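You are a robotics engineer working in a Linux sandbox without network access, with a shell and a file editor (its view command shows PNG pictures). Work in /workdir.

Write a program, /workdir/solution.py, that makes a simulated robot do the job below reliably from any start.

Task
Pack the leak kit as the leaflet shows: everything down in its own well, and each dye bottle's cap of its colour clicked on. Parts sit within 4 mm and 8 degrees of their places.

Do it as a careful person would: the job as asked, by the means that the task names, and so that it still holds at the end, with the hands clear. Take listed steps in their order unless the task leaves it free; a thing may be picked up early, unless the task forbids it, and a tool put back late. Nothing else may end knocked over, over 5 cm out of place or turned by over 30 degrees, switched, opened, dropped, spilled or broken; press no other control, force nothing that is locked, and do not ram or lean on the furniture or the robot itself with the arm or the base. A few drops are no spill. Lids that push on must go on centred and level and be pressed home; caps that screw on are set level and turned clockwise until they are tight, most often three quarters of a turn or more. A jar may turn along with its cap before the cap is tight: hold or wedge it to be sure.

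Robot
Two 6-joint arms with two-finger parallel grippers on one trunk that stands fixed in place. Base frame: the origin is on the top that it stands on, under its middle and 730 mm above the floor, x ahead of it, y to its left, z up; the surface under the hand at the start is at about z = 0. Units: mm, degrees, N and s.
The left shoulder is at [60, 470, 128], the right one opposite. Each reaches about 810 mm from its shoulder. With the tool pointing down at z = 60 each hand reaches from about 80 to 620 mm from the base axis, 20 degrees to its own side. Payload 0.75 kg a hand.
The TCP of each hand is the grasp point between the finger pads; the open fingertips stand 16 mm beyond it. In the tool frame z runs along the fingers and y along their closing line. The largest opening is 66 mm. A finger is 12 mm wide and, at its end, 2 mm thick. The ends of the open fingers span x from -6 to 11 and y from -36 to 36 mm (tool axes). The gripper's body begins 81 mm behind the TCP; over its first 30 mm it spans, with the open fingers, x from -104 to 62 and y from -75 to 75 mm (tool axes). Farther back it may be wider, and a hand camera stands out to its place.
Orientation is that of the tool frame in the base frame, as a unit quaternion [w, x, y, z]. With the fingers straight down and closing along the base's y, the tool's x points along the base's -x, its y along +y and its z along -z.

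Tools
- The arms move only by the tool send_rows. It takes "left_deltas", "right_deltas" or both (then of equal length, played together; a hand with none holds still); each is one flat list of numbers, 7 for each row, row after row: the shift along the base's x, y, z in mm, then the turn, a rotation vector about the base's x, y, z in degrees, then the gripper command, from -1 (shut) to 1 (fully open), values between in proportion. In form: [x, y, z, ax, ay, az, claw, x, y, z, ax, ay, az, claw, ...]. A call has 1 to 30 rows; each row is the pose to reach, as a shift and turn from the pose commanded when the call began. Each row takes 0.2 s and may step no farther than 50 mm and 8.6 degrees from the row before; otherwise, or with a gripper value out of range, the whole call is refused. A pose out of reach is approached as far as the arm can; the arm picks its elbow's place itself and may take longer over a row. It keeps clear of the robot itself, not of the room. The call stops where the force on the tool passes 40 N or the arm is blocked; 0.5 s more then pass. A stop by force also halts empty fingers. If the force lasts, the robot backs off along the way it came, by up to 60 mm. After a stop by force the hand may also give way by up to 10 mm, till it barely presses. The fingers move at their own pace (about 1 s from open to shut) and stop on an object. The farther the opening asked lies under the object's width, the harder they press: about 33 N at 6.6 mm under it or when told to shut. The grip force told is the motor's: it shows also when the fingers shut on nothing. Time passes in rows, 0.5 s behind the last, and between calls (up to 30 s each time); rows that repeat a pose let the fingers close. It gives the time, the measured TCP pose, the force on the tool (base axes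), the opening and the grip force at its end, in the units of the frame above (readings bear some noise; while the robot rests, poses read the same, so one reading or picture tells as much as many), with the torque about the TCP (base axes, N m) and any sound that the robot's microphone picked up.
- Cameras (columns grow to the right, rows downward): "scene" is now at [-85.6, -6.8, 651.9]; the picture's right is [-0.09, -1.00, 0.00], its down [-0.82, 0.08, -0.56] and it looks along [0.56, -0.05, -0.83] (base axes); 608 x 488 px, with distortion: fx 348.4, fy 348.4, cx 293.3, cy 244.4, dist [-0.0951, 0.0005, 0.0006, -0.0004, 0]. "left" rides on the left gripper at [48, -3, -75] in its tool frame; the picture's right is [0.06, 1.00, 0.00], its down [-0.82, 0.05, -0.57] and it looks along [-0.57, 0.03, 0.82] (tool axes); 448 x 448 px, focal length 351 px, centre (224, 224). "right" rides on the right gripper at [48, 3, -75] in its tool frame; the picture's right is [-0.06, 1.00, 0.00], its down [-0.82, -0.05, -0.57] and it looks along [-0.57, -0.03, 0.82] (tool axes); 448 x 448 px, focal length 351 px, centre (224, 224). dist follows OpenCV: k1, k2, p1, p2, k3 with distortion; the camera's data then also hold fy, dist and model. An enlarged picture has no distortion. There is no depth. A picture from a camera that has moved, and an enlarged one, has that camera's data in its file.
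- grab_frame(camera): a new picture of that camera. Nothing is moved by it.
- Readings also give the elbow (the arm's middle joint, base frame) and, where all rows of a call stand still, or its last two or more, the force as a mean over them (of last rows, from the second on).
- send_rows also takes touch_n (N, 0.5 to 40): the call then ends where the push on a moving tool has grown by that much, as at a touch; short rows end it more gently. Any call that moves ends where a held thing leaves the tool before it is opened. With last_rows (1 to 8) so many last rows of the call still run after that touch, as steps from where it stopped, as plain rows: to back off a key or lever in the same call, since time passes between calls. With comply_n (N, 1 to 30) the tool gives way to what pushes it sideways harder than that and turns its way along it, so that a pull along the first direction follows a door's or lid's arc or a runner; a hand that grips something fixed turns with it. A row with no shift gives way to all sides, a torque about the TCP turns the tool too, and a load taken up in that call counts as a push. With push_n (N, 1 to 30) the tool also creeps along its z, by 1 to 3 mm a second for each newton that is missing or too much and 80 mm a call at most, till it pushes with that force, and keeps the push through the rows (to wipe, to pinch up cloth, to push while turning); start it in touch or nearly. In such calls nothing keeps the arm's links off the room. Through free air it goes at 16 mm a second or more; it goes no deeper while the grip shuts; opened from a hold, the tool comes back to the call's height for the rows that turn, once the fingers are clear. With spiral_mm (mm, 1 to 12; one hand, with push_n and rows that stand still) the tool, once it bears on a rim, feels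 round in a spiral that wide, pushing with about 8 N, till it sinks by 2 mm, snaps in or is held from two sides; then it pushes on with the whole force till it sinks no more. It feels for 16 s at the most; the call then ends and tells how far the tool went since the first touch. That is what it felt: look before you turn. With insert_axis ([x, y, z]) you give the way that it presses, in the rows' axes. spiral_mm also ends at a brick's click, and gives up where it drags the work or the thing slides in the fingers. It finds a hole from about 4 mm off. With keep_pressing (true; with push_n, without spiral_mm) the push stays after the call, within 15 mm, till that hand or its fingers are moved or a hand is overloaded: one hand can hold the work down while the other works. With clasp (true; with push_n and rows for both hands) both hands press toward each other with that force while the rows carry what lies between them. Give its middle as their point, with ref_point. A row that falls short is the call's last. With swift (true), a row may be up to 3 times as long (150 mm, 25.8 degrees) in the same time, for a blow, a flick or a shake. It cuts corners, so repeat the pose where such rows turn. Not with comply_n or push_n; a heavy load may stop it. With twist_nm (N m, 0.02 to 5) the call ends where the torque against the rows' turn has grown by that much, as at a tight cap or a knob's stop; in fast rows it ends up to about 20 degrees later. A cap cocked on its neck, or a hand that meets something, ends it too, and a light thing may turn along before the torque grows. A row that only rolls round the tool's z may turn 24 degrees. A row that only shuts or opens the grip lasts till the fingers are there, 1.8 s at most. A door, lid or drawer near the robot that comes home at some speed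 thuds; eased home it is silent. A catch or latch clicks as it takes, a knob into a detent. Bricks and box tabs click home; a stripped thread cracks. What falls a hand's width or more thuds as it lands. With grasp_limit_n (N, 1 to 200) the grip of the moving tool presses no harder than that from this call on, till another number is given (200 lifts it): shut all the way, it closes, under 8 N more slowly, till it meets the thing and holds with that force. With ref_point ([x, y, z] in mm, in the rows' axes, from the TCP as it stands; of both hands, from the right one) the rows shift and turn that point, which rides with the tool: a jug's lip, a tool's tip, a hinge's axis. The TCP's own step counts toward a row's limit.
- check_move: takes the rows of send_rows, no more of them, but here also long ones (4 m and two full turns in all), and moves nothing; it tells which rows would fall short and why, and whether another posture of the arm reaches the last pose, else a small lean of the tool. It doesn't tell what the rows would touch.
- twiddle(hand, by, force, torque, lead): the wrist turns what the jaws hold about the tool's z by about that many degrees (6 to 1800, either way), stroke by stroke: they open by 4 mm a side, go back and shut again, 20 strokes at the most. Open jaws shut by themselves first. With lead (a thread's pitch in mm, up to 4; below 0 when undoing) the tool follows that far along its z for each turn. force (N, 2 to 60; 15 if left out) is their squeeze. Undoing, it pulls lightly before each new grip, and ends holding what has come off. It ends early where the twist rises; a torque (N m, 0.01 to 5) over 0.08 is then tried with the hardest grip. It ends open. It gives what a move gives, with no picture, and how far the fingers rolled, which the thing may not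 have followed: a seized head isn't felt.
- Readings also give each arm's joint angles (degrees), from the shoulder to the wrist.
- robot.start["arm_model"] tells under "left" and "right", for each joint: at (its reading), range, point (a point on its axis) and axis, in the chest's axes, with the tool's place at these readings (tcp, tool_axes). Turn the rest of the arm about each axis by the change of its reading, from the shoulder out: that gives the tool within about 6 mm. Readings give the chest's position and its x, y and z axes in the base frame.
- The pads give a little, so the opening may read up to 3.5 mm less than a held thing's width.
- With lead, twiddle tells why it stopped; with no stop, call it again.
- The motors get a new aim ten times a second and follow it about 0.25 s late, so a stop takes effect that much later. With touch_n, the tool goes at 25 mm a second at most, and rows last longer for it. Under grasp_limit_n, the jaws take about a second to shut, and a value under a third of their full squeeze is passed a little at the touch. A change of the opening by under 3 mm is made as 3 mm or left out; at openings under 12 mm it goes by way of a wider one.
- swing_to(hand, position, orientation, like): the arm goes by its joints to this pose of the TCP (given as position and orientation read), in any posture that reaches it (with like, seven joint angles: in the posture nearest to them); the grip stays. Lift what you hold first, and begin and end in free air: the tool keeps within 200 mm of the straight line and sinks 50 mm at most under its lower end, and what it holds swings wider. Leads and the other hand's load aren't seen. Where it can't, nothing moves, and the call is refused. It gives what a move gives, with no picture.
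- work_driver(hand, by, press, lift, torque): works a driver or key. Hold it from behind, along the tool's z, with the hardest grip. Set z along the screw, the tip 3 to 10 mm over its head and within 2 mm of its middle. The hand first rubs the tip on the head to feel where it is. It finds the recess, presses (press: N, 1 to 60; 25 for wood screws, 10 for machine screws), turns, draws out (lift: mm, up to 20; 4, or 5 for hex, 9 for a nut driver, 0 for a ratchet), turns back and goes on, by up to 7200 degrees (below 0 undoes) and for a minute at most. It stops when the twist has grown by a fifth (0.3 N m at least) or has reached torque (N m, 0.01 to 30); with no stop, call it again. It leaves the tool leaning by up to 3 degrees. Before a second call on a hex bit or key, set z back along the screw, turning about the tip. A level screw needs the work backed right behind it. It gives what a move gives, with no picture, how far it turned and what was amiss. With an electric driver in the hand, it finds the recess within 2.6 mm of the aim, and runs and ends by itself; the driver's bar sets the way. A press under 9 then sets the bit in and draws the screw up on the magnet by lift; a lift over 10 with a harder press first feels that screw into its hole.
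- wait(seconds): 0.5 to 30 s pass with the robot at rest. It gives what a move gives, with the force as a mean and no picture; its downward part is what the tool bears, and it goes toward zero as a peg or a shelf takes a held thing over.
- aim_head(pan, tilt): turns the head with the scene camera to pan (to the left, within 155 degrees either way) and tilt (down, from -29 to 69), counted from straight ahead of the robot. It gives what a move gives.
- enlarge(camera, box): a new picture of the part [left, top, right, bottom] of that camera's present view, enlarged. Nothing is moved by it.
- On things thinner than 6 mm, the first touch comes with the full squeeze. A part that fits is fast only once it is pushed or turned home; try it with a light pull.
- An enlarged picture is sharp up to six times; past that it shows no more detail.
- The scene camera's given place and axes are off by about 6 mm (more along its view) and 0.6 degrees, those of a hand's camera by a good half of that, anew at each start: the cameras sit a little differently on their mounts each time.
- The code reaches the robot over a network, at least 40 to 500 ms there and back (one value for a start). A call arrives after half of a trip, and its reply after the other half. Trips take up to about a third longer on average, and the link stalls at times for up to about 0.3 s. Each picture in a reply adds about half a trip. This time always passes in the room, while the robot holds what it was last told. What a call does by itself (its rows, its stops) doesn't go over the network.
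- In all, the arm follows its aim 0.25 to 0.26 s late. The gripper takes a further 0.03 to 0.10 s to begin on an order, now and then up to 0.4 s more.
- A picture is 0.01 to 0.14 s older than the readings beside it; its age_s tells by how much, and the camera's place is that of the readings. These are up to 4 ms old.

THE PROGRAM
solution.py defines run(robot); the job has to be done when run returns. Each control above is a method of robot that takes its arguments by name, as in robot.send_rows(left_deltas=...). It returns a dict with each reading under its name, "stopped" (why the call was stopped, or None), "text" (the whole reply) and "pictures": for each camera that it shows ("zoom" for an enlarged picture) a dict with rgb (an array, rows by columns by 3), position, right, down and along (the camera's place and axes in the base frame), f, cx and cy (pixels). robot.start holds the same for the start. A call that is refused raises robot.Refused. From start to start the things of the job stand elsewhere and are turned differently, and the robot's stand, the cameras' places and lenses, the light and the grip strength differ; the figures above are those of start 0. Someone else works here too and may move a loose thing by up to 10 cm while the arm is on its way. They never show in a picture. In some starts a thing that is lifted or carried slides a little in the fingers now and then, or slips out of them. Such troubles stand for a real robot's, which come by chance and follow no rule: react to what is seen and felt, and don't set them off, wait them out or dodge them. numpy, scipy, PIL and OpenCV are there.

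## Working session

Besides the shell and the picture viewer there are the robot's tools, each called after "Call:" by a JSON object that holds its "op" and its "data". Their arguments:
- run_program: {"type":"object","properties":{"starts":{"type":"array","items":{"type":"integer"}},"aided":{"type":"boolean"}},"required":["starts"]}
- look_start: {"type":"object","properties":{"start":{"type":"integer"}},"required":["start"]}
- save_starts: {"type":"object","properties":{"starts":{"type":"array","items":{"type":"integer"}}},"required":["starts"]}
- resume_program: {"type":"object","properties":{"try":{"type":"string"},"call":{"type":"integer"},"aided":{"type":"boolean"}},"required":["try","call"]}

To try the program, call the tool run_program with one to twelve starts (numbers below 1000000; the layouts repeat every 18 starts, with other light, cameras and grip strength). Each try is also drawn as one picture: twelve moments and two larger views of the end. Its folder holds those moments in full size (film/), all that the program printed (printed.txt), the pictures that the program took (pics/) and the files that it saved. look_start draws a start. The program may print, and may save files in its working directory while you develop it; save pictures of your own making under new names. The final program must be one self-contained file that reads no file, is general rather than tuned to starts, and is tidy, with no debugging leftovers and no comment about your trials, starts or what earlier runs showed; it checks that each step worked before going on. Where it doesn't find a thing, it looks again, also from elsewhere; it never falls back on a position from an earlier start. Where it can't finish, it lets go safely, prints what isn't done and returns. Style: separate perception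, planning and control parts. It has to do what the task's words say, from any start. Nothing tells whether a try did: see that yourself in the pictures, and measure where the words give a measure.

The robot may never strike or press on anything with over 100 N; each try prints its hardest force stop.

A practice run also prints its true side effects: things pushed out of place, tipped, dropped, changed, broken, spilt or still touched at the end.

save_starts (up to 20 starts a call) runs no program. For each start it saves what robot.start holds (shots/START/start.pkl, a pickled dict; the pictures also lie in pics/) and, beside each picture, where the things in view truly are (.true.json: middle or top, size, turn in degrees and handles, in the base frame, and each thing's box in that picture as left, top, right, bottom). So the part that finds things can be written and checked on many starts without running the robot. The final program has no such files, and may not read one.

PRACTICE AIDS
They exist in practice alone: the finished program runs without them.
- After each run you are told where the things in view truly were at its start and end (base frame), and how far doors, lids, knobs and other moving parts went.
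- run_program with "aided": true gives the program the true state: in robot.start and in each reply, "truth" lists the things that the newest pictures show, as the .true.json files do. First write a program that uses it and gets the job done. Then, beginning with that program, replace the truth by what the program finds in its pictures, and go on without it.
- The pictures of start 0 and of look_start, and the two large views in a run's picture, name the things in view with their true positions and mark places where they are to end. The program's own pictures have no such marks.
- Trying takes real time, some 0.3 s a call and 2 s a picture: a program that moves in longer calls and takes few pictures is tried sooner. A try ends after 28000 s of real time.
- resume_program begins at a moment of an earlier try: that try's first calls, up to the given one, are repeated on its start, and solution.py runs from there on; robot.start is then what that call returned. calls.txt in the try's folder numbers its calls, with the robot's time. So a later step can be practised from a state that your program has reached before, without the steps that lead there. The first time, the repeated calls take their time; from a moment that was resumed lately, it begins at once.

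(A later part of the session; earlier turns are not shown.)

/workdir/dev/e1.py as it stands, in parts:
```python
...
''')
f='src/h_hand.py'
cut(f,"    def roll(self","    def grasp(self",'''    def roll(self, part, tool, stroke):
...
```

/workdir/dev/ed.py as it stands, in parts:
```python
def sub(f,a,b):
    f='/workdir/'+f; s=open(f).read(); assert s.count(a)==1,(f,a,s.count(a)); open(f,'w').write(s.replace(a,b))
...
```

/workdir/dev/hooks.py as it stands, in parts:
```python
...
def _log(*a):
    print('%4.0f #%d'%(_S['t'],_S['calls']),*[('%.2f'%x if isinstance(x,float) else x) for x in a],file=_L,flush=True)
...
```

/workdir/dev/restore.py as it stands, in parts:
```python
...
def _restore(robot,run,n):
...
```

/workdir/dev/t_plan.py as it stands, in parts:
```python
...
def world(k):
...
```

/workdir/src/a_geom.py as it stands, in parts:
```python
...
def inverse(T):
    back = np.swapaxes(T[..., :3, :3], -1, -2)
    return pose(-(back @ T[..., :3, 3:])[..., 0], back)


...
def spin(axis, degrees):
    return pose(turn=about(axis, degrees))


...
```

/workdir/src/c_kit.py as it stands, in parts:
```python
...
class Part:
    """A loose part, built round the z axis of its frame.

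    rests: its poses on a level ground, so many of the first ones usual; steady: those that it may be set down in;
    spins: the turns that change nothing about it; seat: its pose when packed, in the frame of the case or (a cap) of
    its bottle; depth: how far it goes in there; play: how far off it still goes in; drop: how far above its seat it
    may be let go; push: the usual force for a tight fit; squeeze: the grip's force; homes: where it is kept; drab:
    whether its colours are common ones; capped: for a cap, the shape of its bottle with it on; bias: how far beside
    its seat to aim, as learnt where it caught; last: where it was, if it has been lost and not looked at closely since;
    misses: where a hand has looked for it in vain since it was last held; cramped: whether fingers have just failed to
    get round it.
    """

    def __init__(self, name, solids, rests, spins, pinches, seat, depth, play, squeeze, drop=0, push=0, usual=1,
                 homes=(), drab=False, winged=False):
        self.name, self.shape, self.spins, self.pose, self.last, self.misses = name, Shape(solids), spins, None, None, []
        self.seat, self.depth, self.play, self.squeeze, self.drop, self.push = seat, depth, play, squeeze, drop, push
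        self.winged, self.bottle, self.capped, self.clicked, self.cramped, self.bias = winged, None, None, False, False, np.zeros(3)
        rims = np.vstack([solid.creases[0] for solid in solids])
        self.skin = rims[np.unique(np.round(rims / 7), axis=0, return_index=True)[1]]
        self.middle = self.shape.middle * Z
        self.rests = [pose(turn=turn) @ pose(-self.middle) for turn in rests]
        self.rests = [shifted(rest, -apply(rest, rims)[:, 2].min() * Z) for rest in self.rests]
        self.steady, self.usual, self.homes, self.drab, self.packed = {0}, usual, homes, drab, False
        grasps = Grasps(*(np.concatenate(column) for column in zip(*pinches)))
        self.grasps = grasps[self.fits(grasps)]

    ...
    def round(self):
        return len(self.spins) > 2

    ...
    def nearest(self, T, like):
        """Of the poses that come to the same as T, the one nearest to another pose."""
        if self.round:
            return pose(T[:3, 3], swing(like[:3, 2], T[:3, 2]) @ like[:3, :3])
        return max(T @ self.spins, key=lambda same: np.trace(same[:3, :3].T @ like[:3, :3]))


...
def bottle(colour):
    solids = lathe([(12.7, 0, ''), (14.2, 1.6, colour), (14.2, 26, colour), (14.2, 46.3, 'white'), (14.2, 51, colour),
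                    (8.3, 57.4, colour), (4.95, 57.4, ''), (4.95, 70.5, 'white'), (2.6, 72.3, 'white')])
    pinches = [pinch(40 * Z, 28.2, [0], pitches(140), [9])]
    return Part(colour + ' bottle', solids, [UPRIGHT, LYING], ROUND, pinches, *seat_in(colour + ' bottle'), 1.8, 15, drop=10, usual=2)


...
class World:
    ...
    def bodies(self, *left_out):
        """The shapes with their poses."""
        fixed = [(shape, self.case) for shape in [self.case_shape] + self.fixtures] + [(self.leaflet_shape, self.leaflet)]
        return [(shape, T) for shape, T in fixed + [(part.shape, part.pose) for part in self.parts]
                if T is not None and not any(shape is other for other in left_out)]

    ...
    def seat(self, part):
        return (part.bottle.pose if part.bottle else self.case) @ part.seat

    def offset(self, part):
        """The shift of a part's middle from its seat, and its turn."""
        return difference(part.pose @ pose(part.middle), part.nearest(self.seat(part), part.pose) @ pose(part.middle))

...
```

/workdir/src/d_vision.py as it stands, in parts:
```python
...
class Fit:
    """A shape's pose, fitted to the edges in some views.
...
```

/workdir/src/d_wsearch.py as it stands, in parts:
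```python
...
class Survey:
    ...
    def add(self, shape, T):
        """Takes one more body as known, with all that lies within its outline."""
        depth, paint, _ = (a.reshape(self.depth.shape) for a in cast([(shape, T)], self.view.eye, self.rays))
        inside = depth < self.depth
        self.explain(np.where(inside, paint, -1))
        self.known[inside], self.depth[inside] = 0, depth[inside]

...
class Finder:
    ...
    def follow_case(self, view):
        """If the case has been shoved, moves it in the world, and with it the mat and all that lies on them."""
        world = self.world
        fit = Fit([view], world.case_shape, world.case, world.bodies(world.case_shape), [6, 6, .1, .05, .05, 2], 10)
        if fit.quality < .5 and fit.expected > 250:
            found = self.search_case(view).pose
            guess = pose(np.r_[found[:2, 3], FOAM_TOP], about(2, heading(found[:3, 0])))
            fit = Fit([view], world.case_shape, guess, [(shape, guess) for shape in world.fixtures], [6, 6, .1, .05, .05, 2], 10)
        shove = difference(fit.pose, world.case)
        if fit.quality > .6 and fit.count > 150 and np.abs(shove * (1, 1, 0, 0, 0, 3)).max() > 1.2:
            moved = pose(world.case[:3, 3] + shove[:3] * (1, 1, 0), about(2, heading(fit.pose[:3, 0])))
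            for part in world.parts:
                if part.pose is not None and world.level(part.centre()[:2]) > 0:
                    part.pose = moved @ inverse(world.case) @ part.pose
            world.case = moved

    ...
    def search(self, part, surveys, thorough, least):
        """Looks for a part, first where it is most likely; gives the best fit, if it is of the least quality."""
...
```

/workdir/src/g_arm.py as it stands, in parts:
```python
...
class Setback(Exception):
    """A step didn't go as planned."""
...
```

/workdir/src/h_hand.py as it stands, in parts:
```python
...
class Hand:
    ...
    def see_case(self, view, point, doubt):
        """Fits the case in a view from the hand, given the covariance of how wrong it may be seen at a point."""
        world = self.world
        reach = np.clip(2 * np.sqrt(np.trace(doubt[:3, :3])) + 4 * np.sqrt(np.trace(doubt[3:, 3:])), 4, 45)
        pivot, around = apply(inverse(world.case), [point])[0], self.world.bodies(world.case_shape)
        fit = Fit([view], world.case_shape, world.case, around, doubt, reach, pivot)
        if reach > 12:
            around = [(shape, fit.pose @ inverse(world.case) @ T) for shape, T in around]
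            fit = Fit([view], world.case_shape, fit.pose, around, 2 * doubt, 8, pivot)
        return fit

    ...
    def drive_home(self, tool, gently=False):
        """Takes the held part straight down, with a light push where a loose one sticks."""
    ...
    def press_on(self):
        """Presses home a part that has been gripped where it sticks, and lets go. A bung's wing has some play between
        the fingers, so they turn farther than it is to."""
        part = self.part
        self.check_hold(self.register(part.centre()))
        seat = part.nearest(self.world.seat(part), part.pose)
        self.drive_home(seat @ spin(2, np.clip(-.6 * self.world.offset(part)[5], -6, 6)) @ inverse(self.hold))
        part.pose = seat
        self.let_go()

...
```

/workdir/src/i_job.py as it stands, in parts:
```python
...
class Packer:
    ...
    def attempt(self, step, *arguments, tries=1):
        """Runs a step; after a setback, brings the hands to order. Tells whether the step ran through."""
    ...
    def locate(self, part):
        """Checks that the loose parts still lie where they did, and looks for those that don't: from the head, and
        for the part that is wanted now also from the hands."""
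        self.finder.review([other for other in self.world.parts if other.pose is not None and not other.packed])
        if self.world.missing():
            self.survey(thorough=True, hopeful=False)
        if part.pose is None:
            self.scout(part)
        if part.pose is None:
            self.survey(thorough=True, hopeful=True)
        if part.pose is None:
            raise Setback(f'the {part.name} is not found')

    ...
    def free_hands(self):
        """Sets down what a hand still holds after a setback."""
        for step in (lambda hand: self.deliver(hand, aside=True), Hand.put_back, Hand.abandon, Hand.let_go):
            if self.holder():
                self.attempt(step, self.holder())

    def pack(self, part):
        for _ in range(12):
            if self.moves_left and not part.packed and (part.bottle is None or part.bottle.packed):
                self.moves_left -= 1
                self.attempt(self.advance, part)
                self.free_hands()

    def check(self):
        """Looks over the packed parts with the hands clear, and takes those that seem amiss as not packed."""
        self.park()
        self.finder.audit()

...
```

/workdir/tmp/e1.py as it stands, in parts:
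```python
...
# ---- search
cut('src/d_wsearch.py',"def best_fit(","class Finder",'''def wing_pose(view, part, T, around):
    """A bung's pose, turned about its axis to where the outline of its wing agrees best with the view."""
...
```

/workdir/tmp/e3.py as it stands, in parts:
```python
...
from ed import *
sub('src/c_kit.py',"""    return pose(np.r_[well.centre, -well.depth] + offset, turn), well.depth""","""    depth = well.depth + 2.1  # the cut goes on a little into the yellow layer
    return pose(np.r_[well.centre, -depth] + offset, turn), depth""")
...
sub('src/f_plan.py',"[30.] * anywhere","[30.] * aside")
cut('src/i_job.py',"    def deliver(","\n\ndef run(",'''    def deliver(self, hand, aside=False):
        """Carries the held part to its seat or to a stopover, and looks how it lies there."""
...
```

View /workdir/tmp/m.png

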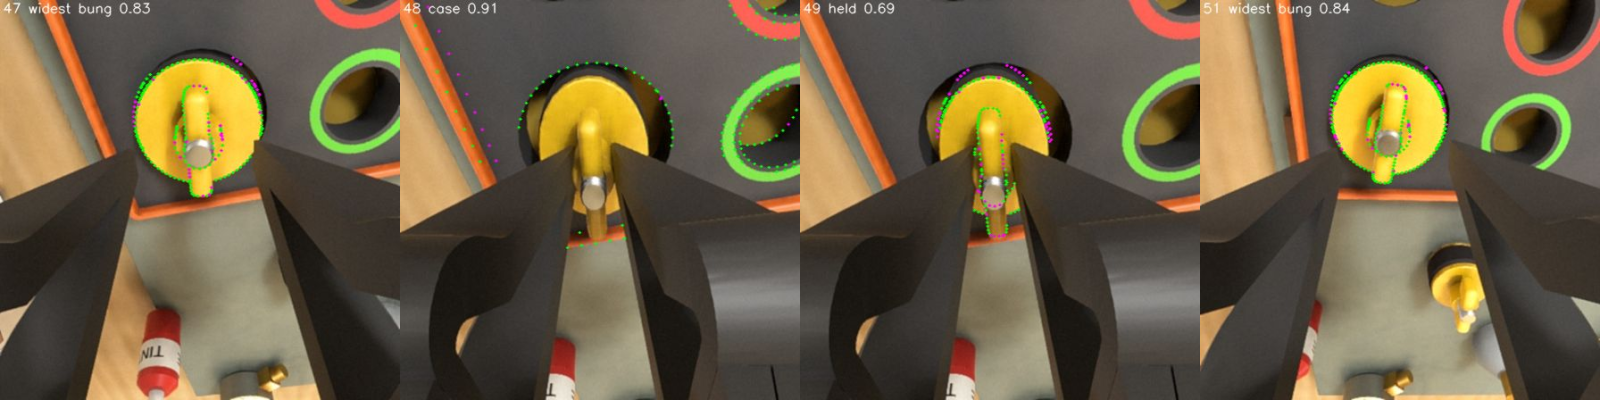

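```bash
cd /workdir; cat > dev/v.py <<'E'
import glob,re
for f in sorted(glob.glob('/workdir/runs/0[23][0-9]_*/log.txt')):
    if int(f.split('/')[-2][:3])<24: continue
    last={}; on=None; out=[]
    for l in open(f):
        m=re.search(r'(LEFT|PACKED) (\w+) bung \[(.*?)\].*yaw (\S+)',l)
        if 'PRESS ON' in l: on=True
        if m:
            v=[float(x) for x in m[3].split()]
            if on and m[2] in last: out.append('%s yaw %.0f->%.0f z %.1f->%.1f'%(m[2],last[m[2]][5],v[5],last[m[2]][2],v[2]))
            last[m[2]]=v; on=None
    if out: print(f.split('/')[-2],'; '.join(out[:4]))
print()
import collections
Y=collections.defaultdict(list)
for f in sorted(glob.glob('/workdir/runs/03[12]_*/log.txt')):
    seen=set()
    for l in open(f):
        m=re.search(r'(LEFT|PACKED) (\w+) bung \[(.*?)\].*yaw (\S+)',l)
        if m:
            v=[float(x) for x in m[3].split()]
            if abs(v[0])+abs(v[1])<8 and m[2] not in seen: seen.add(m[2]); Y[m[2]].append(round(v[5]))
for k in Y: print(k,Y[k])
E
python3 dev/v.py; grep -h "grip 0.00" -B12 runs/032_start4[467]/log.txt | grep -A12 "TAKE.*bung" | grep "TAKE\|grip" | cut -c1-90 | head -30
```

```text
024_start21 narrowest yaw 5->3 z 2.0->0.7
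024_start26 narrowest yaw 12->-2 z 0.8->0.9
024_start29 narrow yaw -6->-6 z 0.7->0.6; narrowest yaw 8->2 z 0.8->0.7
024_start30 wide yaw 1->0 z 2.9->0.8
024_start32 wide yaw -0->-0 z 3.6->0.6
024_start34 narrowest yaw 8->3 z 0.8->1.0
031_start37 narrow yaw -5->4 z 2.6->0.5
031_start42 widest yaw -1->-0 z 2.8->0.7
032_start46 wide yaw -0->-0 z 2.7->1.2
032_start48 narrow yaw -6->-3 z 0.7->0.8
032_start51 wide yaw 1->0 z 2.7->2.6; wide yaw 0->0 z 2.6->0.9; narrowest yaw 11->-5 z 0.8->0.7
032_start52 narrowest yaw 9->-6 z 1.5->0.8
032_start53 widest yaw -9->-8 z 0.4->0.5; widest yaw -8->-10 z 0.5->0.5; widest yaw -10->-9 z 0.5->0.4; widest yaw -9->-8 z 0.4->0.6
032_start58 widest yaw 7->5 z 0.5->0.5
032_start63 wide yaw 11->-0 z 0.6->0.5
032_start72 wide yaw -3->2 z 2.9->0.9

widest [0, 2, 0, 1, -1, -1, 0, 0, 0, 0, 0, 1, 0, -2, 0, 1, -9, 0, 7, 0, 0, 1]
wide [0, 0, 1, -1, 0, -4, -1, 0, 0, 0, 0, 0, 0, 0, 1, 0, -10, 0, 1, 11, 0, -3]
narrow [-5, 1, 0, 0, 1, 0, 0, 1, 0, 0, 0, 3, 0, -6, -1, 1, 0, 0, 1, 0, 0, 2]
narrowest [0, 0, 1, 4, -1, 3, 0, 0, 1, 0, -1, 1, 0, 0, 11, 9, 0, 0, 0, 0, 0, 0]
 136 #66 TAKE widest bung left [591.7 282.6  36. ] tilt 40 w 17.00 q [ 32.2  47.5  58.3 -4
 156 #77    grip 0.00 -> 12.20 14.30
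 199 #103    grip 35.00 -> 35.10 0.10
 209 #111 TAKE wide bung right [ 346.1 -231.4   36.6] tilt 10 w 17.00 q [ 44.6  13.3 107.3
 225 #119    grip 0.00 -> 10.10 32.80
 263 #144    grip 35.00 -> 35.10 0.10
 272 #152 TAKE narrow bung left [385.  173.1  37. ] tilt 10 w 17.00 q [ 43.   28.   83.9  
 294 #164    grip 0.00 -> 9.90 33.50
 321 #179    grip 35.00 -> 34.80 0.10
 330 #187 TAKE narrowest bung right [ 557.2 -434.6   36.7] tilt 30 w 17.00 q [  1.2  21.5 
 347 #196    grip 0.00 -> 9.90 33.10
 362 #204    grip 35.00 -> 34.80 0.00
 373 #211 TAKE narrowest bung left [334.5  22.2  65.8] tilt 0 w 17.00 q [56.9 37.5 61.1 -0
 390 #221    grip 0.00 -> 9.90 33.10
 428 #247    grip 35.00 -> 34.80 0.00
 120 #66 TAKE widest bung left [551.2 167.2  36.5] tilt 10 w 17.00 q [  33.6   41.5   60.3
 138 #76    grip 0.00 -> 11.80 15.80
 158 #86    grip 35.00 -> 35.30 0.10
 168 #93 TAKE widest bung right [371.9 -13.7  66.3] tilt 10 w 17.00 q [ 54.4  38.5  60.1  
 182 #101    grip 0.00 -> 11.50 16.50
 202 #117    grip 35.00 -> 35.30 0.00
 209 #125 TAKE wide bung right [ 367.  -300.6   36.8] tilt 0 w 17.00 q [ 30.7   9.4 112.7 
 224 #133    grip 0.00 -> 10.20 30.30
 248 #148    grip 35.00 -> 35.30 0.00
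 255 #156 TAKE wide bung right [ 374.5 -120.9   51.6] tilt 1 w 17.00 q [ 48.8  27.   82.2 
 275 #168    grip 0.00 -> 10.20 30.90
 286 #178    grip 35.00 -> 35.00 0.00
 294 #186 TAKE narrow bung left [275.  209.4  24.7] tilt 10 w 17.00 q [ 57.5   7.1 119.2 -
 310 #196    grip 0.00 -> 9.90 30.70
 324 #204    grip 35.00 -> 35.00 0.00
```

```bash
cd /workdir; for f in tmp/sol_0*.py; do echo $f $(grep -o "bung('widest bung'[^)]*)" $f) $(grep -o "def bung(.*" $f); done; sed -n '/TAKE widest/,/PACKED widest/p' runs/032_start58/log.txt | cut -c1-130 | grep -v case | tail -32
```

```text
tmp/sol_022.py bung('widest bung', 26, 18.75) def bung(name, radius, wing):
tmp/sol_023.py bung('widest bung', 26, 18.75) def bung(name, radius, wing):
tmp/sol_024.py bung('widest bung', 26, 18.75, 18) def bung(name, radius, wing, squeeze=30):
tmp/sol_031.py bung('widest bung', 26, 18.75, 18) def bung(name, radius, wing, squeeze=30):
tmp/sol_032.py bung('widest bung', 26, 18.75, 18) def bung(name, radius, wing, squeeze=30):
 190 #102    line [ 0.3  0.4 -0.2 -0.4  0.8] -> [ 0.5  0.2 -0.3 -0.1  0. ] h7 1
 190 #103    held d46 q0.82/210 [ 0.   0.   0.1 -0.1 -0.   0.5] w 10.90 sq
 197 #107    line [ 0.8  0.5 -0.4 -0.4  0.5] -> [-0.1 -0.4 -0.2  0.3 -0. ] h5 4
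 197 #108    held d48 q0.79/203 [-0.2 -0.1  1.2 -0.3  0.   0.4] w 11.20 sq
 200 #109    line [-0.4 -1.  -0.3  0.   0.3] -> [ 0.4  0.7  0.1 -0.2  0.2] h4 1
 201 #110    lower [-1.  -0.7  0.5 -0.2  0.6 -0.3] 1
 202 #111    sink [-0.4 -0.  -0.6 -0.4  0.8 -0.3]
 204 #112    sink [ 0.9 -0.2  0.  -0.8  0.9 -0.3]
 204 #112    stray [-1.4 -0.2  0.8 -0.9  0.3] h-0.1 F [ 0 -1  0]
 205 #114    held d49 q0.71/189 [-0.3 -0.1  1.2  0.3 -0.8 -0. ] w 11.20 sq
 208 #116    grip 35.00 -> 35.00 0.10
 211 #119    fit widest bung d51 q0.80/256 [-1.4  0.   0.  -0.2 -0.1  7.1]
 216 #121    both d52 q0.88/438 d53 q0.88/438 [-0.  -0.2  0.5  0.   0.4 -0.2]
 216 #121 LEFT widest bung [-1.5 -0.2  0.5 -0.1  0.3  6.9] TRUE [ 9.2 -9.8 -0.4] tilt 0 yaw -83.0
 216 #124 TAKE widest bung right [ 411.8 -177.2   49.4] tilt 0 w 17.00 q [ 39.1  24.9  86.   -3.4  69.6 119.1]
 223 #127    fit widest bung d55 q0.80/301 [-0.  -0.1 -0.4  0.3 -0.2  0.5]
 226 #129    fit widest bung d57 q0.87/252 [ 0.  -0.   0.   0.5 -0.2 -0. ]
 228 #130    line [ 0.2 -0.3 -0.3 -0.2 -0. ] -> [ 0.2 -0.3 -0.3 -0.2 -0. ] h8 0
 229 #131    lower [0.  0.5 0.4 0.5 0.  0. ] 1
 231 #132    grip 0.00 -> 11.60 16.70
 231 #132   taken True TRUE [10.1 -9.6 -0.1] tilt 0 yaw -83.0
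 231 #132 PRESS ON widest bung
 231 #133    held d59 q0.69/222 [-0.7  0.   2.2  0.4 -1.8  0.2] w 11.60 sq
 233 #134    sink [-1.5  0.7 -1.7  0.9  1.1  3.9]
 233 #134    stray [ 0.9 -0.3 -0.9 -1.1 -3.9] h-1.7 F [ 1  2 -4]
 235 #135    stray [ 0.7 -0.4  0.8  0.   2.3] h-1.8 F [-2 -1 11]
 236 #136    stray [ 0.6 -0.7  0.4  0.4  1.6] h-2.1 F [-4 -2 14]
 238 #137    stray [ 0.5 -0.9 -0.2  0.2  0.1] h-2.4 F [-4 -2 11]
 241 #140    grip 35.00 -> 35.40 0.00
 244 #143    fit widest bung d61 q0.91/294 [0.  1.1 0.2 0.7 0.2 4.5]
 248 #145    both d62 q0.93/493 d63 q0.93/493 [-0.   0.1  0.4 -0.2  0.3  0.1]
 248 #145 PACKED widest bung [0.  1.2 0.5 0.5 0.5 4.6] TRUE [  9.7 -10.2  -0.4] tilt 0 yaw -86.0
```

```bash
cd /workdir; for f in runs/02[23]_*/log.txt; do echo $f; sed -n '1,/TAKE wide bung/p' $f | grep "grip\|LEFT\|PACKED\|BLOCK\|SETB\|SOUND\|STOP" | cut -c1-120 | head -8; done; cat runs/023_*/printed.txt | head -20
```

```text
runs/022_start0/log.txt
 125 #78    grip 0.00 -> 12.70 12.30
 137 #87    grip 35.00 -> 35.10 0.00
 139 #90 LEFT widest bung [ -1.  173.4  16.9  -0.2   0.    0.2] TRUE [ 3.  -1.1 -0.8] tilt 0 yaw 90.0
 163 #105    grip 0.00 -> 13.50 10.00
 184 #124    grip 35.00 -> 35.10 0.00
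 187 #127 PACKED widest bung [ 0.7 -0.7  1.6 -0.  -0.7  1.3] TRUE [ 3.3 -1.   0.5] tilt 1 yaw 91.0
runs/022_start10/log.txt
 122 #78    grip 0.00 -> 12.80 12.90
 147 #99    grip 35.00 -> 34.70 0.10
 150 #102 PACKED widest bung [ 1.2 -0.6  0.2 -0.1  0.1 -1.5] TRUE [ 5.7 -1.7 -0.1] tilt 0 yaw -92.0
runs/022_start13/log.txt
 139 #77    grip 0.00 -> 13.30 11.20
 154 #89    grip 35.00 -> 35.30 0.20
 157 #92 LEFT widest bung [ -3.5 173.6  17.   -0.4  -0.1  -0.5] TRUE [-7.3 -6.9 -0.9] tilt 0 yaw -90.0
 185 #109    grip 0.00 -> 12.70 12.10
 207 #127    grip 35.00 -> 35.30 0.10
 210 #130 PACKED widest bung [-1.2 -0.2  0.4 -0.3 -0.1  0.3] TRUE [-8.5 -7.1 -0.3] tilt 0 yaw -90.0
runs/022_start2/log.txt
 117 #74    grip 0.00 -> 13.20 10.80
 137 #90    grip 35.00 -> 35.30 0.10
 140 #93 PACKED widest bung [-0.1  1.3  1.   0.2 -1.5 -0.2] TRUE [-12.6   4.9   0.1] tilt 2 yaw 89.0
runs/022_start4/log.txt
 134 #75    grip 0.00 -> 14.00 11.00
 144 #84    grip 35.00 -> 35.50 0.00
 147 #87 LEFT widest bung [ 31.2 187.3  15.6  -0.5  -0.2  -0.2] TRUE [3.3 0.5 0.5] tilt 0 yaw -90.0
 172 #104    grip 0.00 -> 14.00 10.80
 194 #124    grip 35.00 -> 34.70 0.00
 196 #127 PACKED widest bung [ 0.1 -1.3  2.1  0.  -2.3  0.8] TRUE [ 2.3  0.1 -1. ] tilt 2 yaw -88.0
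runs/022_start7/log.txt
 124 #68 SETBACK it is not where it was
 150 #85    grip 0.00 -> 12.20 12.00
 174 #102    grip 35.00 -> 35.00 0.10
 177 #105 PACKED widest bung [ 0.9 -0.6  0.6 -0.3 -0.8 -1. ] TRUE [ 6.2 -1.4  0.5] tilt 1 yaw -91.0
runs/023_start11/log.txt
 146 #82    grip 0.00 -> 10.40 33.20
 178 #106    grip 35.00 -> 34.60 0.00
 188 #111 LEFT widest bung [-1.3  0.1  0.2  0.4  0.3 -8.5] TRUE [-8.5  6.8 -0.1] tilt 0 yaw 81.0
 201 #122    grip 0.00 -> 10.40 33.00
 212 #132    grip 35.00 -> 34.50 0.10
 220 #137 LEFT widest bung [ 0.8 -0.2  0.7 -0.5  0.7 -8.1] TRUE [-7.6  6.1 -0.6] tilt 1 yaw 82.0
 237 #151    grip 0.00 -> 10.40 33.40
 247 #160    grip 35.00 -> 34.50 0.10
runs/023_start13/log.txt
 139 #77    grip 0.00 -> 10.30 33.50
 151 #85    grip 35.00 -> 34.60 0.00
 154 #88 LEFT widest bung [ -1.2 171.6  17.3   0.4  -0.3 -31. ] TRUE [-7.6 -8.  -1.2] tilt 0 yaw -120.0
 181 #106    grip 0.00 -> 10.60 33.00
 198 #122    grip 35.00 -> 34.60 0.00
 206 #127 LEFT widest bung [  1.4  -0.3   0.5  -0.6   0.1 -11.1] TRUE [-8.2 -7.2 -0.4] tilt 0 yaw -101.0
 220 #138    grip 0.00 -> 10.40 32.90
 230 #147    grip 35.00 -> 34.60 0.00
runs/023_start14/log.txt
 120 #74    grip 0.00 -> 10.00 32.20
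 156 #103    grip 35.00 -> 35.40 0.00
 165 #108 LEFT widest bung [-1.3 -0.7  0.2  0.1  0.2 -8.3] TRUE [-7.  -7.4 -0.1] tilt 0 yaw -99.0
 181 #122    grip 0.00 -> 10.20 31.40
 190 #131    grip 35.00 -> 35.40 0.10
 197 #136 PACKED widest bung [ 1.   0.4  0.5  0.5  0.3 -5.4] TRUE [-6.3 -7.4 -0.4] tilt 0 yaw -96.0
runs/023_start16/log.txt
 126 #75    grip 0.00 -> 10.60 32.60
 137 #84    grip 35.00 -> 34.60 0.10
 140 #87 LEFT widest bung [  0.1 176.4  16.4   0.3   0.3  -1. ] TRUE [-10.8  -7.4  -0.3] tilt 0 yaw 89.0
 163 #103    grip 0.00 -> 10.60 33.10
 187 #124    grip 35.00 -> 34.60 0.00
 194 #129 PACKED widest bung [-0.1 -1.   1.1  0.6 -0.1  0.3] TRUE [-13.6  -8.   -1. ] tilt 1 yaw 90.0
runs/023_start17/log.txt
 144 #74    grip 0.00 -> 10.70 29.90
 178 #96    grip 35.00 -> 34.50 0.10
 188 #101 PACKED widest bung [-0.5  1.7  1.5 -1.5  0.2 -5. ] TRUE [-3.9  3.5 -0.4] tilt 2 yaw 85.0
runs/023_start3/log.txt
 134 #77    grip 0.00 -> 10.30 33.20
 183 #117    grip 35.00 -> 35.30 0.10
 192 #122 PACKED widest bung [ 1.2  0.   0.6  0.3  0.2 -1. ] TRUE [-6.4 -2.1 -0.5] tilt 0 yaw 89.0
runs/023_start4/log.txt
 138 #78    grip 0.00 -> 10.50 33.60
 154 #90    grip 35.00 -> 35.50 0.00
 156 #93 LEFT widest bung [ 34.  101.2  17.    0.   -0.1  29.9] TRUE [ 2.6  0.5 -0.9] tilt 0 yaw -60.0
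 176 #106    grip 0.00 -> 10.50 32.90
 202 #129    grip 35.00 -> 35.50 0.00
 209 #134 LEFT widest bung [ 1.1  0.5  2.7  1.1  0.9 -1. ] TRUE [ 2.5  0.3 -0.6] tilt 1 yaw -91.0
 227 #150    grip 0.00 -> 10.50 32.90
 231 #155    grip 35.00 -> 35.50 0.10
runs/023_start5/log.txt
 124 #73    grip 0.00 -> 10.80 26.70
 141 #83    grip 35.00 -> 34.60 0.00
 143 #86 LEFT widest bung [ -7.9 170.2  17.2   0.    0.4  -2. ] TRUE [ 6.8 -1.5 -1.1] tilt 0 yaw -92.0
 171 #104    grip 0.00 -> 11.00 26.70
 210 #131    grip 35.00 -> 34.80 0.00
 218 #136 LEFT widest bung [ -1.3  -0.5   0.7  -0.4  -0.2 -10.8] TRUE [ 7.2 -0.8 -0.6] tilt 0 yaw 80.0
 236 #150    grip 0.00 -> 10.60 26.70
 245 #158    grip 35.00 -> 34.60 0.00
runs/023_start7/log.txt
 140 #77    grip 0.00 -> 10.60 25.80
 156 #88    grip 35.00 -> 34.50 0.10
 159 #91 LEFT widest bung [ 38.4 100.4  16.7   0.3   0.9 -27.1] TRUE [ 6.6 -2.4 -0.6] tilt 0 yaw -117.0
 183 #105    grip 0.00 -> 10.60 26.00
 205 #123    grip 35.00 -> 34.50 0.10
 214 #128 PACKED widest bung [ 1.3  0.   0.4 -0.3  0.3 -4.2] TRUE [ 5.8 -3.  -0.3] tilt 0 yaw -94.0
runs/023_start9/log.txt
 150 #78    grip 0.00 -> 10.50 33.10
 199 #110    grip 35.00 -> 34.30 0.10
 209 #115 LEFT widest bung [-1.1 -0.4  0.3 -0.1  0.1 11.5] TRUE [ 1.5  8.6 -0.2] tilt 0 yaw 101.0
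 230 #130    grip 0.00 -> 10.50 33.00
 241 #139    grip 35.00 -> 35.40 0.10
 249 #144 LEFT widest bung [0.1 0.7 0.6 0.2 0.2 6.5] TRUE [ 2.3  8.5 -0.5] tilt 0 yaw 96.0
 264 #155    grip 0.00 -> 10.50 33.10
 271 #161    grip 35.00 -> 34.30 0.00
Not packed: widest bung
setback: stopped in row 1 (right hand): the held thing left the tool; the commanded pose is now the measured one
The kit is packed.
setback: stopped in row 9 (right hand): the held thing left the tool; the commanded pose is now the measured one
setback: the fingers did not close on it
setback: the fingers did not close on it
setback: the fingers did not close on it
setback: the fingers did not close on it
setback: the fingers did not close on it
setback: it does not go in
Not packed: wide bung
setback: it is not where it was
setback: it is not where it was
setback: it is not where it was
setback: it is not where it was
setback: it is not where it was
setback: it is not where it was
setback: it is not where it was
setback: it is not where it was
too many setbacks
```

```bash
cd /workdir; cat dev/restore.py dev/x3.py
```

```text
import re
def _restore(robot,run,n):
    robot.start=pickle.load(open('/workdir/shots/%s/start.pkl'%run.split('start')[1],'rb'))
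    P=Packer(robot); W=P.world; d=pickle.load(open(f'/workdir/runs/{run}/f{n:04d}.pkl','rb')); now=robot.wait(seconds=.5); by={p.name:p for p in W.parts}
    for l in open(f'/workdir/runs/{run}/log.txt'):
        m=re.search(r'calibrated (\w+) \d+ \[(.*)\]',l)
        if m:
            k=P.hands[m[1]].kin; k.errors=np.array(m[2].split(),float); k.covariance=k.covariance*.004; k.sightings=[0]*7
    W.case=d['case']
    for key,T in d['around']+[(d['shape'],d['pose'])]:
        if key=='leaflet': W.leaflet=T
        if isinstance(key,str) and key in by: by[key].pose=T
    for p in list(W.parts):
        if p.pose is not None and p.bottle is None: W.settle(p)
    for h in P.hands.values(): h.arm.reading=now; h.arm.opening=66. if h.arm.width()>20 else 30.; h.arm.anchor()
    P.park(); P.finder.overview.aim(0); case=W.case; P.finder.find_case(); P.finder.overview.fix=case@inverse(W.case)@P.finder.overview.fix; W.case=case
    return P,by
exec(open('/workdir/dev/restore.py').read())
def _main(robot):
    P,by=_restore(robot,'024_start32',142); P.world.lose(by['long rod'])
    P.pack(by['long rod'])
```

```bash
cd /workdir/dev; cat > v.py <<'E'
from ed import *
sub('src/h_hand.py',"""        the fingers, so they turn farther than it is to.\"\"\"
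""","""        the fingers, so they turn farther than it is to, and farther still each time that it has stayed behind.\"\"\"
""")
sub('src/h_hand.py',"""        seat = part.nearest(self.world.seat(part), part.pose)
        self.drive_home(seat @ spin(2, np.clip(-.6 * self.world.offset(part)[5], -6, 6)) @ inverse(self.hold))
""","""        seat, behind = part.nearest(self.world.seat(part), part.pose), -np.clip(self.world.offset(part)[5], -10, 10)
        part.lead = np.clip(part.lead + .8 * behind, -24, 24) if part.lead * behind > 0 else .55 * behind
        self.drive_home(seat @ spin(2, part.lead) @ inverse(self.hold))
""")
sub('src/c_kit.py',"""its seat to aim, as learnt where it caught; last: where it was, if it has been lost and not looked at closely since;
    misses: where a hand has looked for it in vain since it was last held; cramped: whether fingers have just failed to
    get round it.
""","""its seat to aim, as learnt where it caught; lead: how far past its seat the fingers last turned it; last: where it
    was, if it has been lost and not looked at closely since; misses: where a hand has looked for it in vain since it
    was last held; cramped: whether fingers have just failed to get round it; searches: how many in a row have failed.
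""")
sub('src/c_kit.py',"""        self.winged, self.bottle, self.capped, self.clicked, self.cramped, self.bias = winged, None, None, False, False, np.zeros(3)
""","""        self.winged, self.bottle, self.capped, self.clicked, self.cramped = winged, None, None, False, False
        self.bias, self.lead, self.searches = np.zeros(3), 0., 0
""")
sub('src/i_job.py',"""        if part.pose is None:
            raise Setback(f'the {part.name} is not found')
""","""        part.searches = part.searches + 1 if part.pose is None else 0
        if part.pose is None:
            raise Setback(f'the {part.name} is not found')
""")
sub('src/i_job.py',"""    def pack(self, part):
        for _ in range(12):
            if self.moves_left and not part.packed and (part.bottle is None or part.bottle.packed):
                self.moves_left -= 1
                self.attempt(self.advance, part)
                self.free_hands()
""","""    def pack(self, part):
        \"\"\"Works on a part till it is packed, or has been tried often enough, or is nowhere to be found.\"\"\"
        for _ in range(12):
            if part.packed or not self.moves_left or part.bottle and not part.bottle.packed:
                break
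            self.moves_left -= 1
            self.attempt(self.advance, part)
            self.free_hands()
            if part.searches > 1:
                break
""")
sub('src/d_wsearch.py',"""        world = self.world
        fit = Fit([view], world.case_shape, world.case, world.bodies(world.case_shape), [6, 6, .1, .05, .05, 2], 10)
""","""        world, spread = self.world, [6, 6, .1, .05, .05, 2]
        around = world.bodies(world.case_shape)
        fit = Fit([view], world.case_shape, world.case, around, spread, 10)
""")
sub('src/d_wsearch.py',"""[(shape, guess) for shape in world.fixtures], [6, 6, .1, .05, .05, 2], 10)""","""[(shape, guess @ inverse(world.case) @ T) for shape, T in around], spread, 10)""")
E
python3 v.py; cat > x4.py <<'E'
exec(open('/workdir/dev/restore.py').read())
def _main(robot):
    P,by=_restore(robot,'032_start53',43)
    p=by['widest bung']
    for k in range(6):
        P.attempt(P.advance,p); _log('lead',float(p.lead))
        if p.packed: break
E
cd ..; ls shots | tr '\n' ' '; sed -i "s/%run.split('start')\[1\]/%(int(run.split('start')[1])%18)/" dev/restore.py; ./build.sh 900 dev/x4.py; sed -n 97,102p runs/032_start53/calls.txt
```

```text
0 1 10 11 12 13 14 15 16 17 2 3 32 4 5 6 7 8 9 built 2690
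97 154.3 s grab_frame
98 159.7 s send_rows
99 159.9 s enlarge
100 160.3 s enlarge
101 160.5 s enlarge
102 160.8 s enlarge
```

Call:
{"op": "resume_program", "data": {"try": "032_start53", "call": 99, "aided": true}}

```text
start 53: the program ran to its end; ended at 301 s after 108 calls; force stops 0; side effects: none; picture: runs/033_start53/film.png
truly, at the start (base frame, mm): widest drain bung middle [387.0, 477.0, 37.0], turned 142.0 degrees; wide drain bung middle [473.0, -151.0, 37.0], turned 90.0 degrees; narrow drain bung middle [412.0, 347.0, 37.0], turned -107.0 degrees; narrowest drain bung middle [619.0, -249.0, 37.0], turned 137.0 degrees; dye bottle middle [505.0, 389.0, 48.0], turned 74.0 degrees; dye bottle middle [359.0, -201.0, 48.0], turned -51.0 degrees; dye bottle middle [311.0, 407.0, 14.0], turned 83.0 degrees; sniffer bell middle [523.0, -239.0, 38.0], turned 61.0 degrees; pressure gauge middle [418.0, -309.0, 25.0], turned 40.0 degrees; smoke pellet pack middle [522.0, 305.0, 30.0], turned 13.0 degrees; purple torch middle [655.0, -60.0, 31.0], turned 90.0 degrees; long listening rod middle [655.0, 95.0, 26.0], turned 90.0 degrees; short listening rod middle [656.0, 250.0, 26.0], turned 90.0 degrees; bottle cap middle [649.0, -185.0, 22.0], turned 110.0 degrees; bottle cap middle [503.0, 435.0, 22.0], turned -4.0 degrees; bottle cap middle [545.0, -154.0, 22.0], turned -15.0 degrees
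truly, at the end (base frame, mm): widest drain bung middle [424.0, -38.0, 49.0], turned 92.0 degrees; wide drain bung middle [473.0, -151.0, 37.0], turned 90.0 degrees; narrow drain bung middle [412.0, 347.0, 37.0], turned -107.0 degrees; narrowest drain bung middle [619.0, -249.0, 37.0], turned 137.0 degrees; dye bottle middle [505.0, 389.0, 48.0], turned 74.0 degrees; dye bottle middle [359.0, -201.0, 48.0], turned -51.0 degrees; dye bottle middle [311.0, 407.0, 14.0], turned 83.0 degrees; sniffer bell middle [523.0, -239.0, 38.0], turned 61.0 degrees; pressure gauge middle [418.0, -309.0, 25.0], turned 40.0 degrees; smoke pellet pack middle [522.0, 305.0, 30.0], turned 13.0 degrees; purple torch middle [655.0, -60.0, 31.0], turned 90.0 degrees; long listening rod middle [655.0, 95.0, 26.0], turned 90.0 degrees; short listening rod middle [656.0, 250.0, 26.0], turned 90.0 degrees; bottle cap middle [649.0, -185.0, 22.0], turned 110.0 degrees; bottle cap middle [503.0, 435.0, 22.0], turned -4.0 degrees; bottle cap middle [545.0, -154.0, 22.0], turned -15.0 degrees
```

```bash
cd /workdir; grep -v "case\|line\|lower" runs/033_start53/log.txt | cut -c1-130 | tail -70
```

```text
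 166 #11 TAKE widest bung right [431.6 -34.9  49.3] tilt 0 w 17.00 q [ 48.2  48.5  43.6   3.6  89.4 150.1]
 174 #14    fit widest bung d2 q0.82/301 [ 0.1 -0.   0.2  0.4 -0.1  0.3]
 177 #16    fit widest bung d4 q0.86/253 [-0.  -0.  -0.   0.4 -0.5 -0.3]
 182 #19    grip 0.00 -> 11.90 15.10
 182 #19   taken True TRUE [-8.7 -2.1 -0.5] tilt 0 yaw 82.0
 182 #19 PRESS ON widest bung
 182 #20    held d6 q0.49/195 [ 0.3  0.4  0.1  0.4 -0.6  0.5] w 11.90 sq
 182 #20    held d7 q0.69/203 [-0.2  0.9  4.6  0.4 -6.3  0.3] w 11.90 sq
 184 #21    sink [-2.3 -1.7 -3.5 -4.9  0.1 -5. ]
 184 #21    stray [ 2.2 -1.4  4.9 -0.1  5. ] h-3.6 F [-2 -1 -3]
 185 #22    stray [ 2.6 -1.8 -2.7  0.8 -3.6] h-3.8 F [ 3  6 11]
 187 #23    stray [ 2.5 -1.3 -1.6 -0.5 -1.7] h-3.9 F [-6 -1  3]
 188 #24    stray [ 2.4 -1.3 -0.8 -0.5 -0.5] h-3.9 F [-8 -3  2]
 191 #27    grip 35.00 -> 35.40 0.20
 194 #30    fit widest bung d9 q0.85/287 [-0.9  0.4  0.7  0.4 -0.  -8. ]
 199 #32    both d10 q0.90/477 d11 q0.90/477 [-0.  -0.  -0.   0.   0.1 -0.2]
 199 #32 LEFT widest bung [-1.   0.4  0.6  0.4  0.1 -8.3] TRUE [-9.1 -2.3 -0.5] tilt 0 yaw 82.0
 199 #32 lead 5.03
 199 #35 TAKE widest bung right [432.1 -34.7  49.5] tilt 0 w 17.00 q [ 48.1  47.9  44.6   3.7  88.5 149.3]
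 206 #38    fit widest bung d13 q0.91/278 [ 0.1 -0.1  0.1  0.2 -0.   0.2]
 209 #40    fit widest bung d15 q0.87/237 [-0.  -0.  -0.2  0.4 -0.3 -0.3]
 215 #44    grip 0.00 -> 11.60 14.50
 215 #44   taken True TRUE [-9.2 -2.1 -0.5] tilt 0 yaw 82.0
 215 #44 PRESS ON widest bung
 215 #45    held d17 q0.73/201 [-0.6  0.8  1.2  0.5 -1.5  0.2] w 11.60 sq
 217 #46    sink [-0.3 -1.7 -0.3 -0.9  0.1 -7.6]
 217 #46    stray [ 0.1  1.1  0.9 -0.1  7.6] h-0.3 F [-1 -1 -7]
 219 #47    stray [ 0.5  1.3  0.5 -0.4 -4.6] h-1.0 F [-1 -2 10]
 220 #48    stray [ 0.4  0.9 -0.3  0.2 -2.3] h-1.3 F [-2 -3 14]
 221 #49    stray [ 0.2  0.6 -0.5  0.2 -0.2] h-1.4 F [-4 -3  6]
 224 #52    grip 35.00 -> 35.40 0.10
 227 #55    fit widest bung d19 q0.86/259 [-0.7  0.4  0.4  0.5 -0.1 -7.9]
 232 #57    both d20 q0.88/451 d21 q0.88/451 [-0.   0.1  0.  -0.2  0.2 -0.5]
 232 #57 LEFT widest bung [-0.7  0.4  0.4  0.3  0.1 -8.4] TRUE [-9.3 -2.3 -0.3] tilt 0 yaw 82.0
 232 #57 lead 11.86
 232 #60 TAKE widest bung right [432.3 -34.7  49.3] tilt 0 w 17.00 q [ 48.1  48.2  44.2   3.7  88.8 149.5]
 239 #63    fit widest bung d23 q0.89/283 [ 0.  -0.1  0.2  0.3 -0.1  0.5]
 242 #65    fit widest bung d25 q0.84/237 [-0.1 -0.  -0.1  0.3 -0.3 -0.3]
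 247 #68    grip 0.00 -> 11.60 14.90
 247 #68   taken True TRUE [-9.3 -2.2 -0.5] tilt 0 yaw 82.0
 247 #68 PRESS ON widest bung
 247 #69    held d27 q0.77/207 [-0.6  1.1  1.7 -0.  -1.8  0.4] w 11.60 sq
 249 #70    sink [ 0.1 -1.7 -1.  -0.9 -0.6 -9.8]
 249 #70    stray [0.3 1.  0.9 0.6 9.8] h-1.0 F [ 5  5 -3]
 251 #71    stray [-1.1  1.5  0.5 -0.4 -3.3] h-0.7 F [-6 -5  5]
 252 #72    stray [-1.2  1.2 -0.3 -0.2 -2.7] h-0.9 F [ 2 -2 14]
 253 #73    stray [-1.   1.1 -0.3 -0.1 -1. ] h-1.0 F [ 0 -1 14]
 256 #76    grip 35.00 -> 35.40 0.10
 259 #79    fit widest bung d29 q0.84/262 [ 0.4  0.2  0.7  0.4  0.7 -5.9]
 264 #81    both d30 q0.89/454 d31 q0.89/454 [-0.   0.1  0.2 -0.5  0.4 -0.4]
 264 #81 LEFT widest bung [ 0.3  0.3  0.9 -0.1  1.  -6.3] TRUE [-9.4 -2.1 -0.8] tilt 1 yaw 84.0
 264 #81 lead 18.70
 264 #84 TAKE widest bung right [433.4 -34.9  49.8] tilt 10 w 17.00 q [ 45.9  41.8  56.5  10.4  75.8 -36.2]
 272 #87    fit widest bung d33 q0.91/244 [ 0.   0.  -0.3 -0.2 -0.1 -0.2]
 274 #89    fit widest bung d35 q0.91/195 [ 0.1  0.  -0.   0.  -0.  -0. ]
 283 #95    grip 0.00 -> 11.60 14.20
 283 #95   taken True TRUE [-10.5  -2.2  -0.4] tilt 1 yaw 84.0
 283 #95 PRESS ON widest bung
 283 #96    held d37 q0.66/172 [-0.3  0.7  1.4 -0.  -2.2  0.9] w 11.60 sq
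 285 #97    sink [  1.    0.   -0.8   1.   -0.3 -11.4]
 285 #97    stray [-0.7  0.6 -1.   0.3 11.4] h-0.8 F [-4 -4 -2]
 287 #98    stray [-1.6  1.8  1.5 -0.5 -3.3] h-1.0 F [-2 -2  3]
 288 #99    stray [-2.   1.6  0.2  0.6 -2.3] h-1.7 F [ 2  0 13]
 289 #100    stray [-1.8  1.4  0.3  0.3 -0.6] h-1.5 F [-5 -9  5]
 292 #103    grip 35.00 -> 35.40 0.10
 295 #106    fit widest bung d39 q0.94/221 [ 1.  -0.7  0.6 -0.6 -0.   1.5]
 301 #108    both d40 q0.94/408 d41 q0.94/408 [ 0.  -0.1  0.2 -0.1  0.5  0.5]
 301 #108 PACKED widest bung [ 1.  -0.7  0.8 -0.6  0.5  2.1] TRUE [-10.   -2.1  -0.7] tilt 0 yaw 92.0
 301 #108 lead 24.00
 301 #108 END real 201 cpu 9
```

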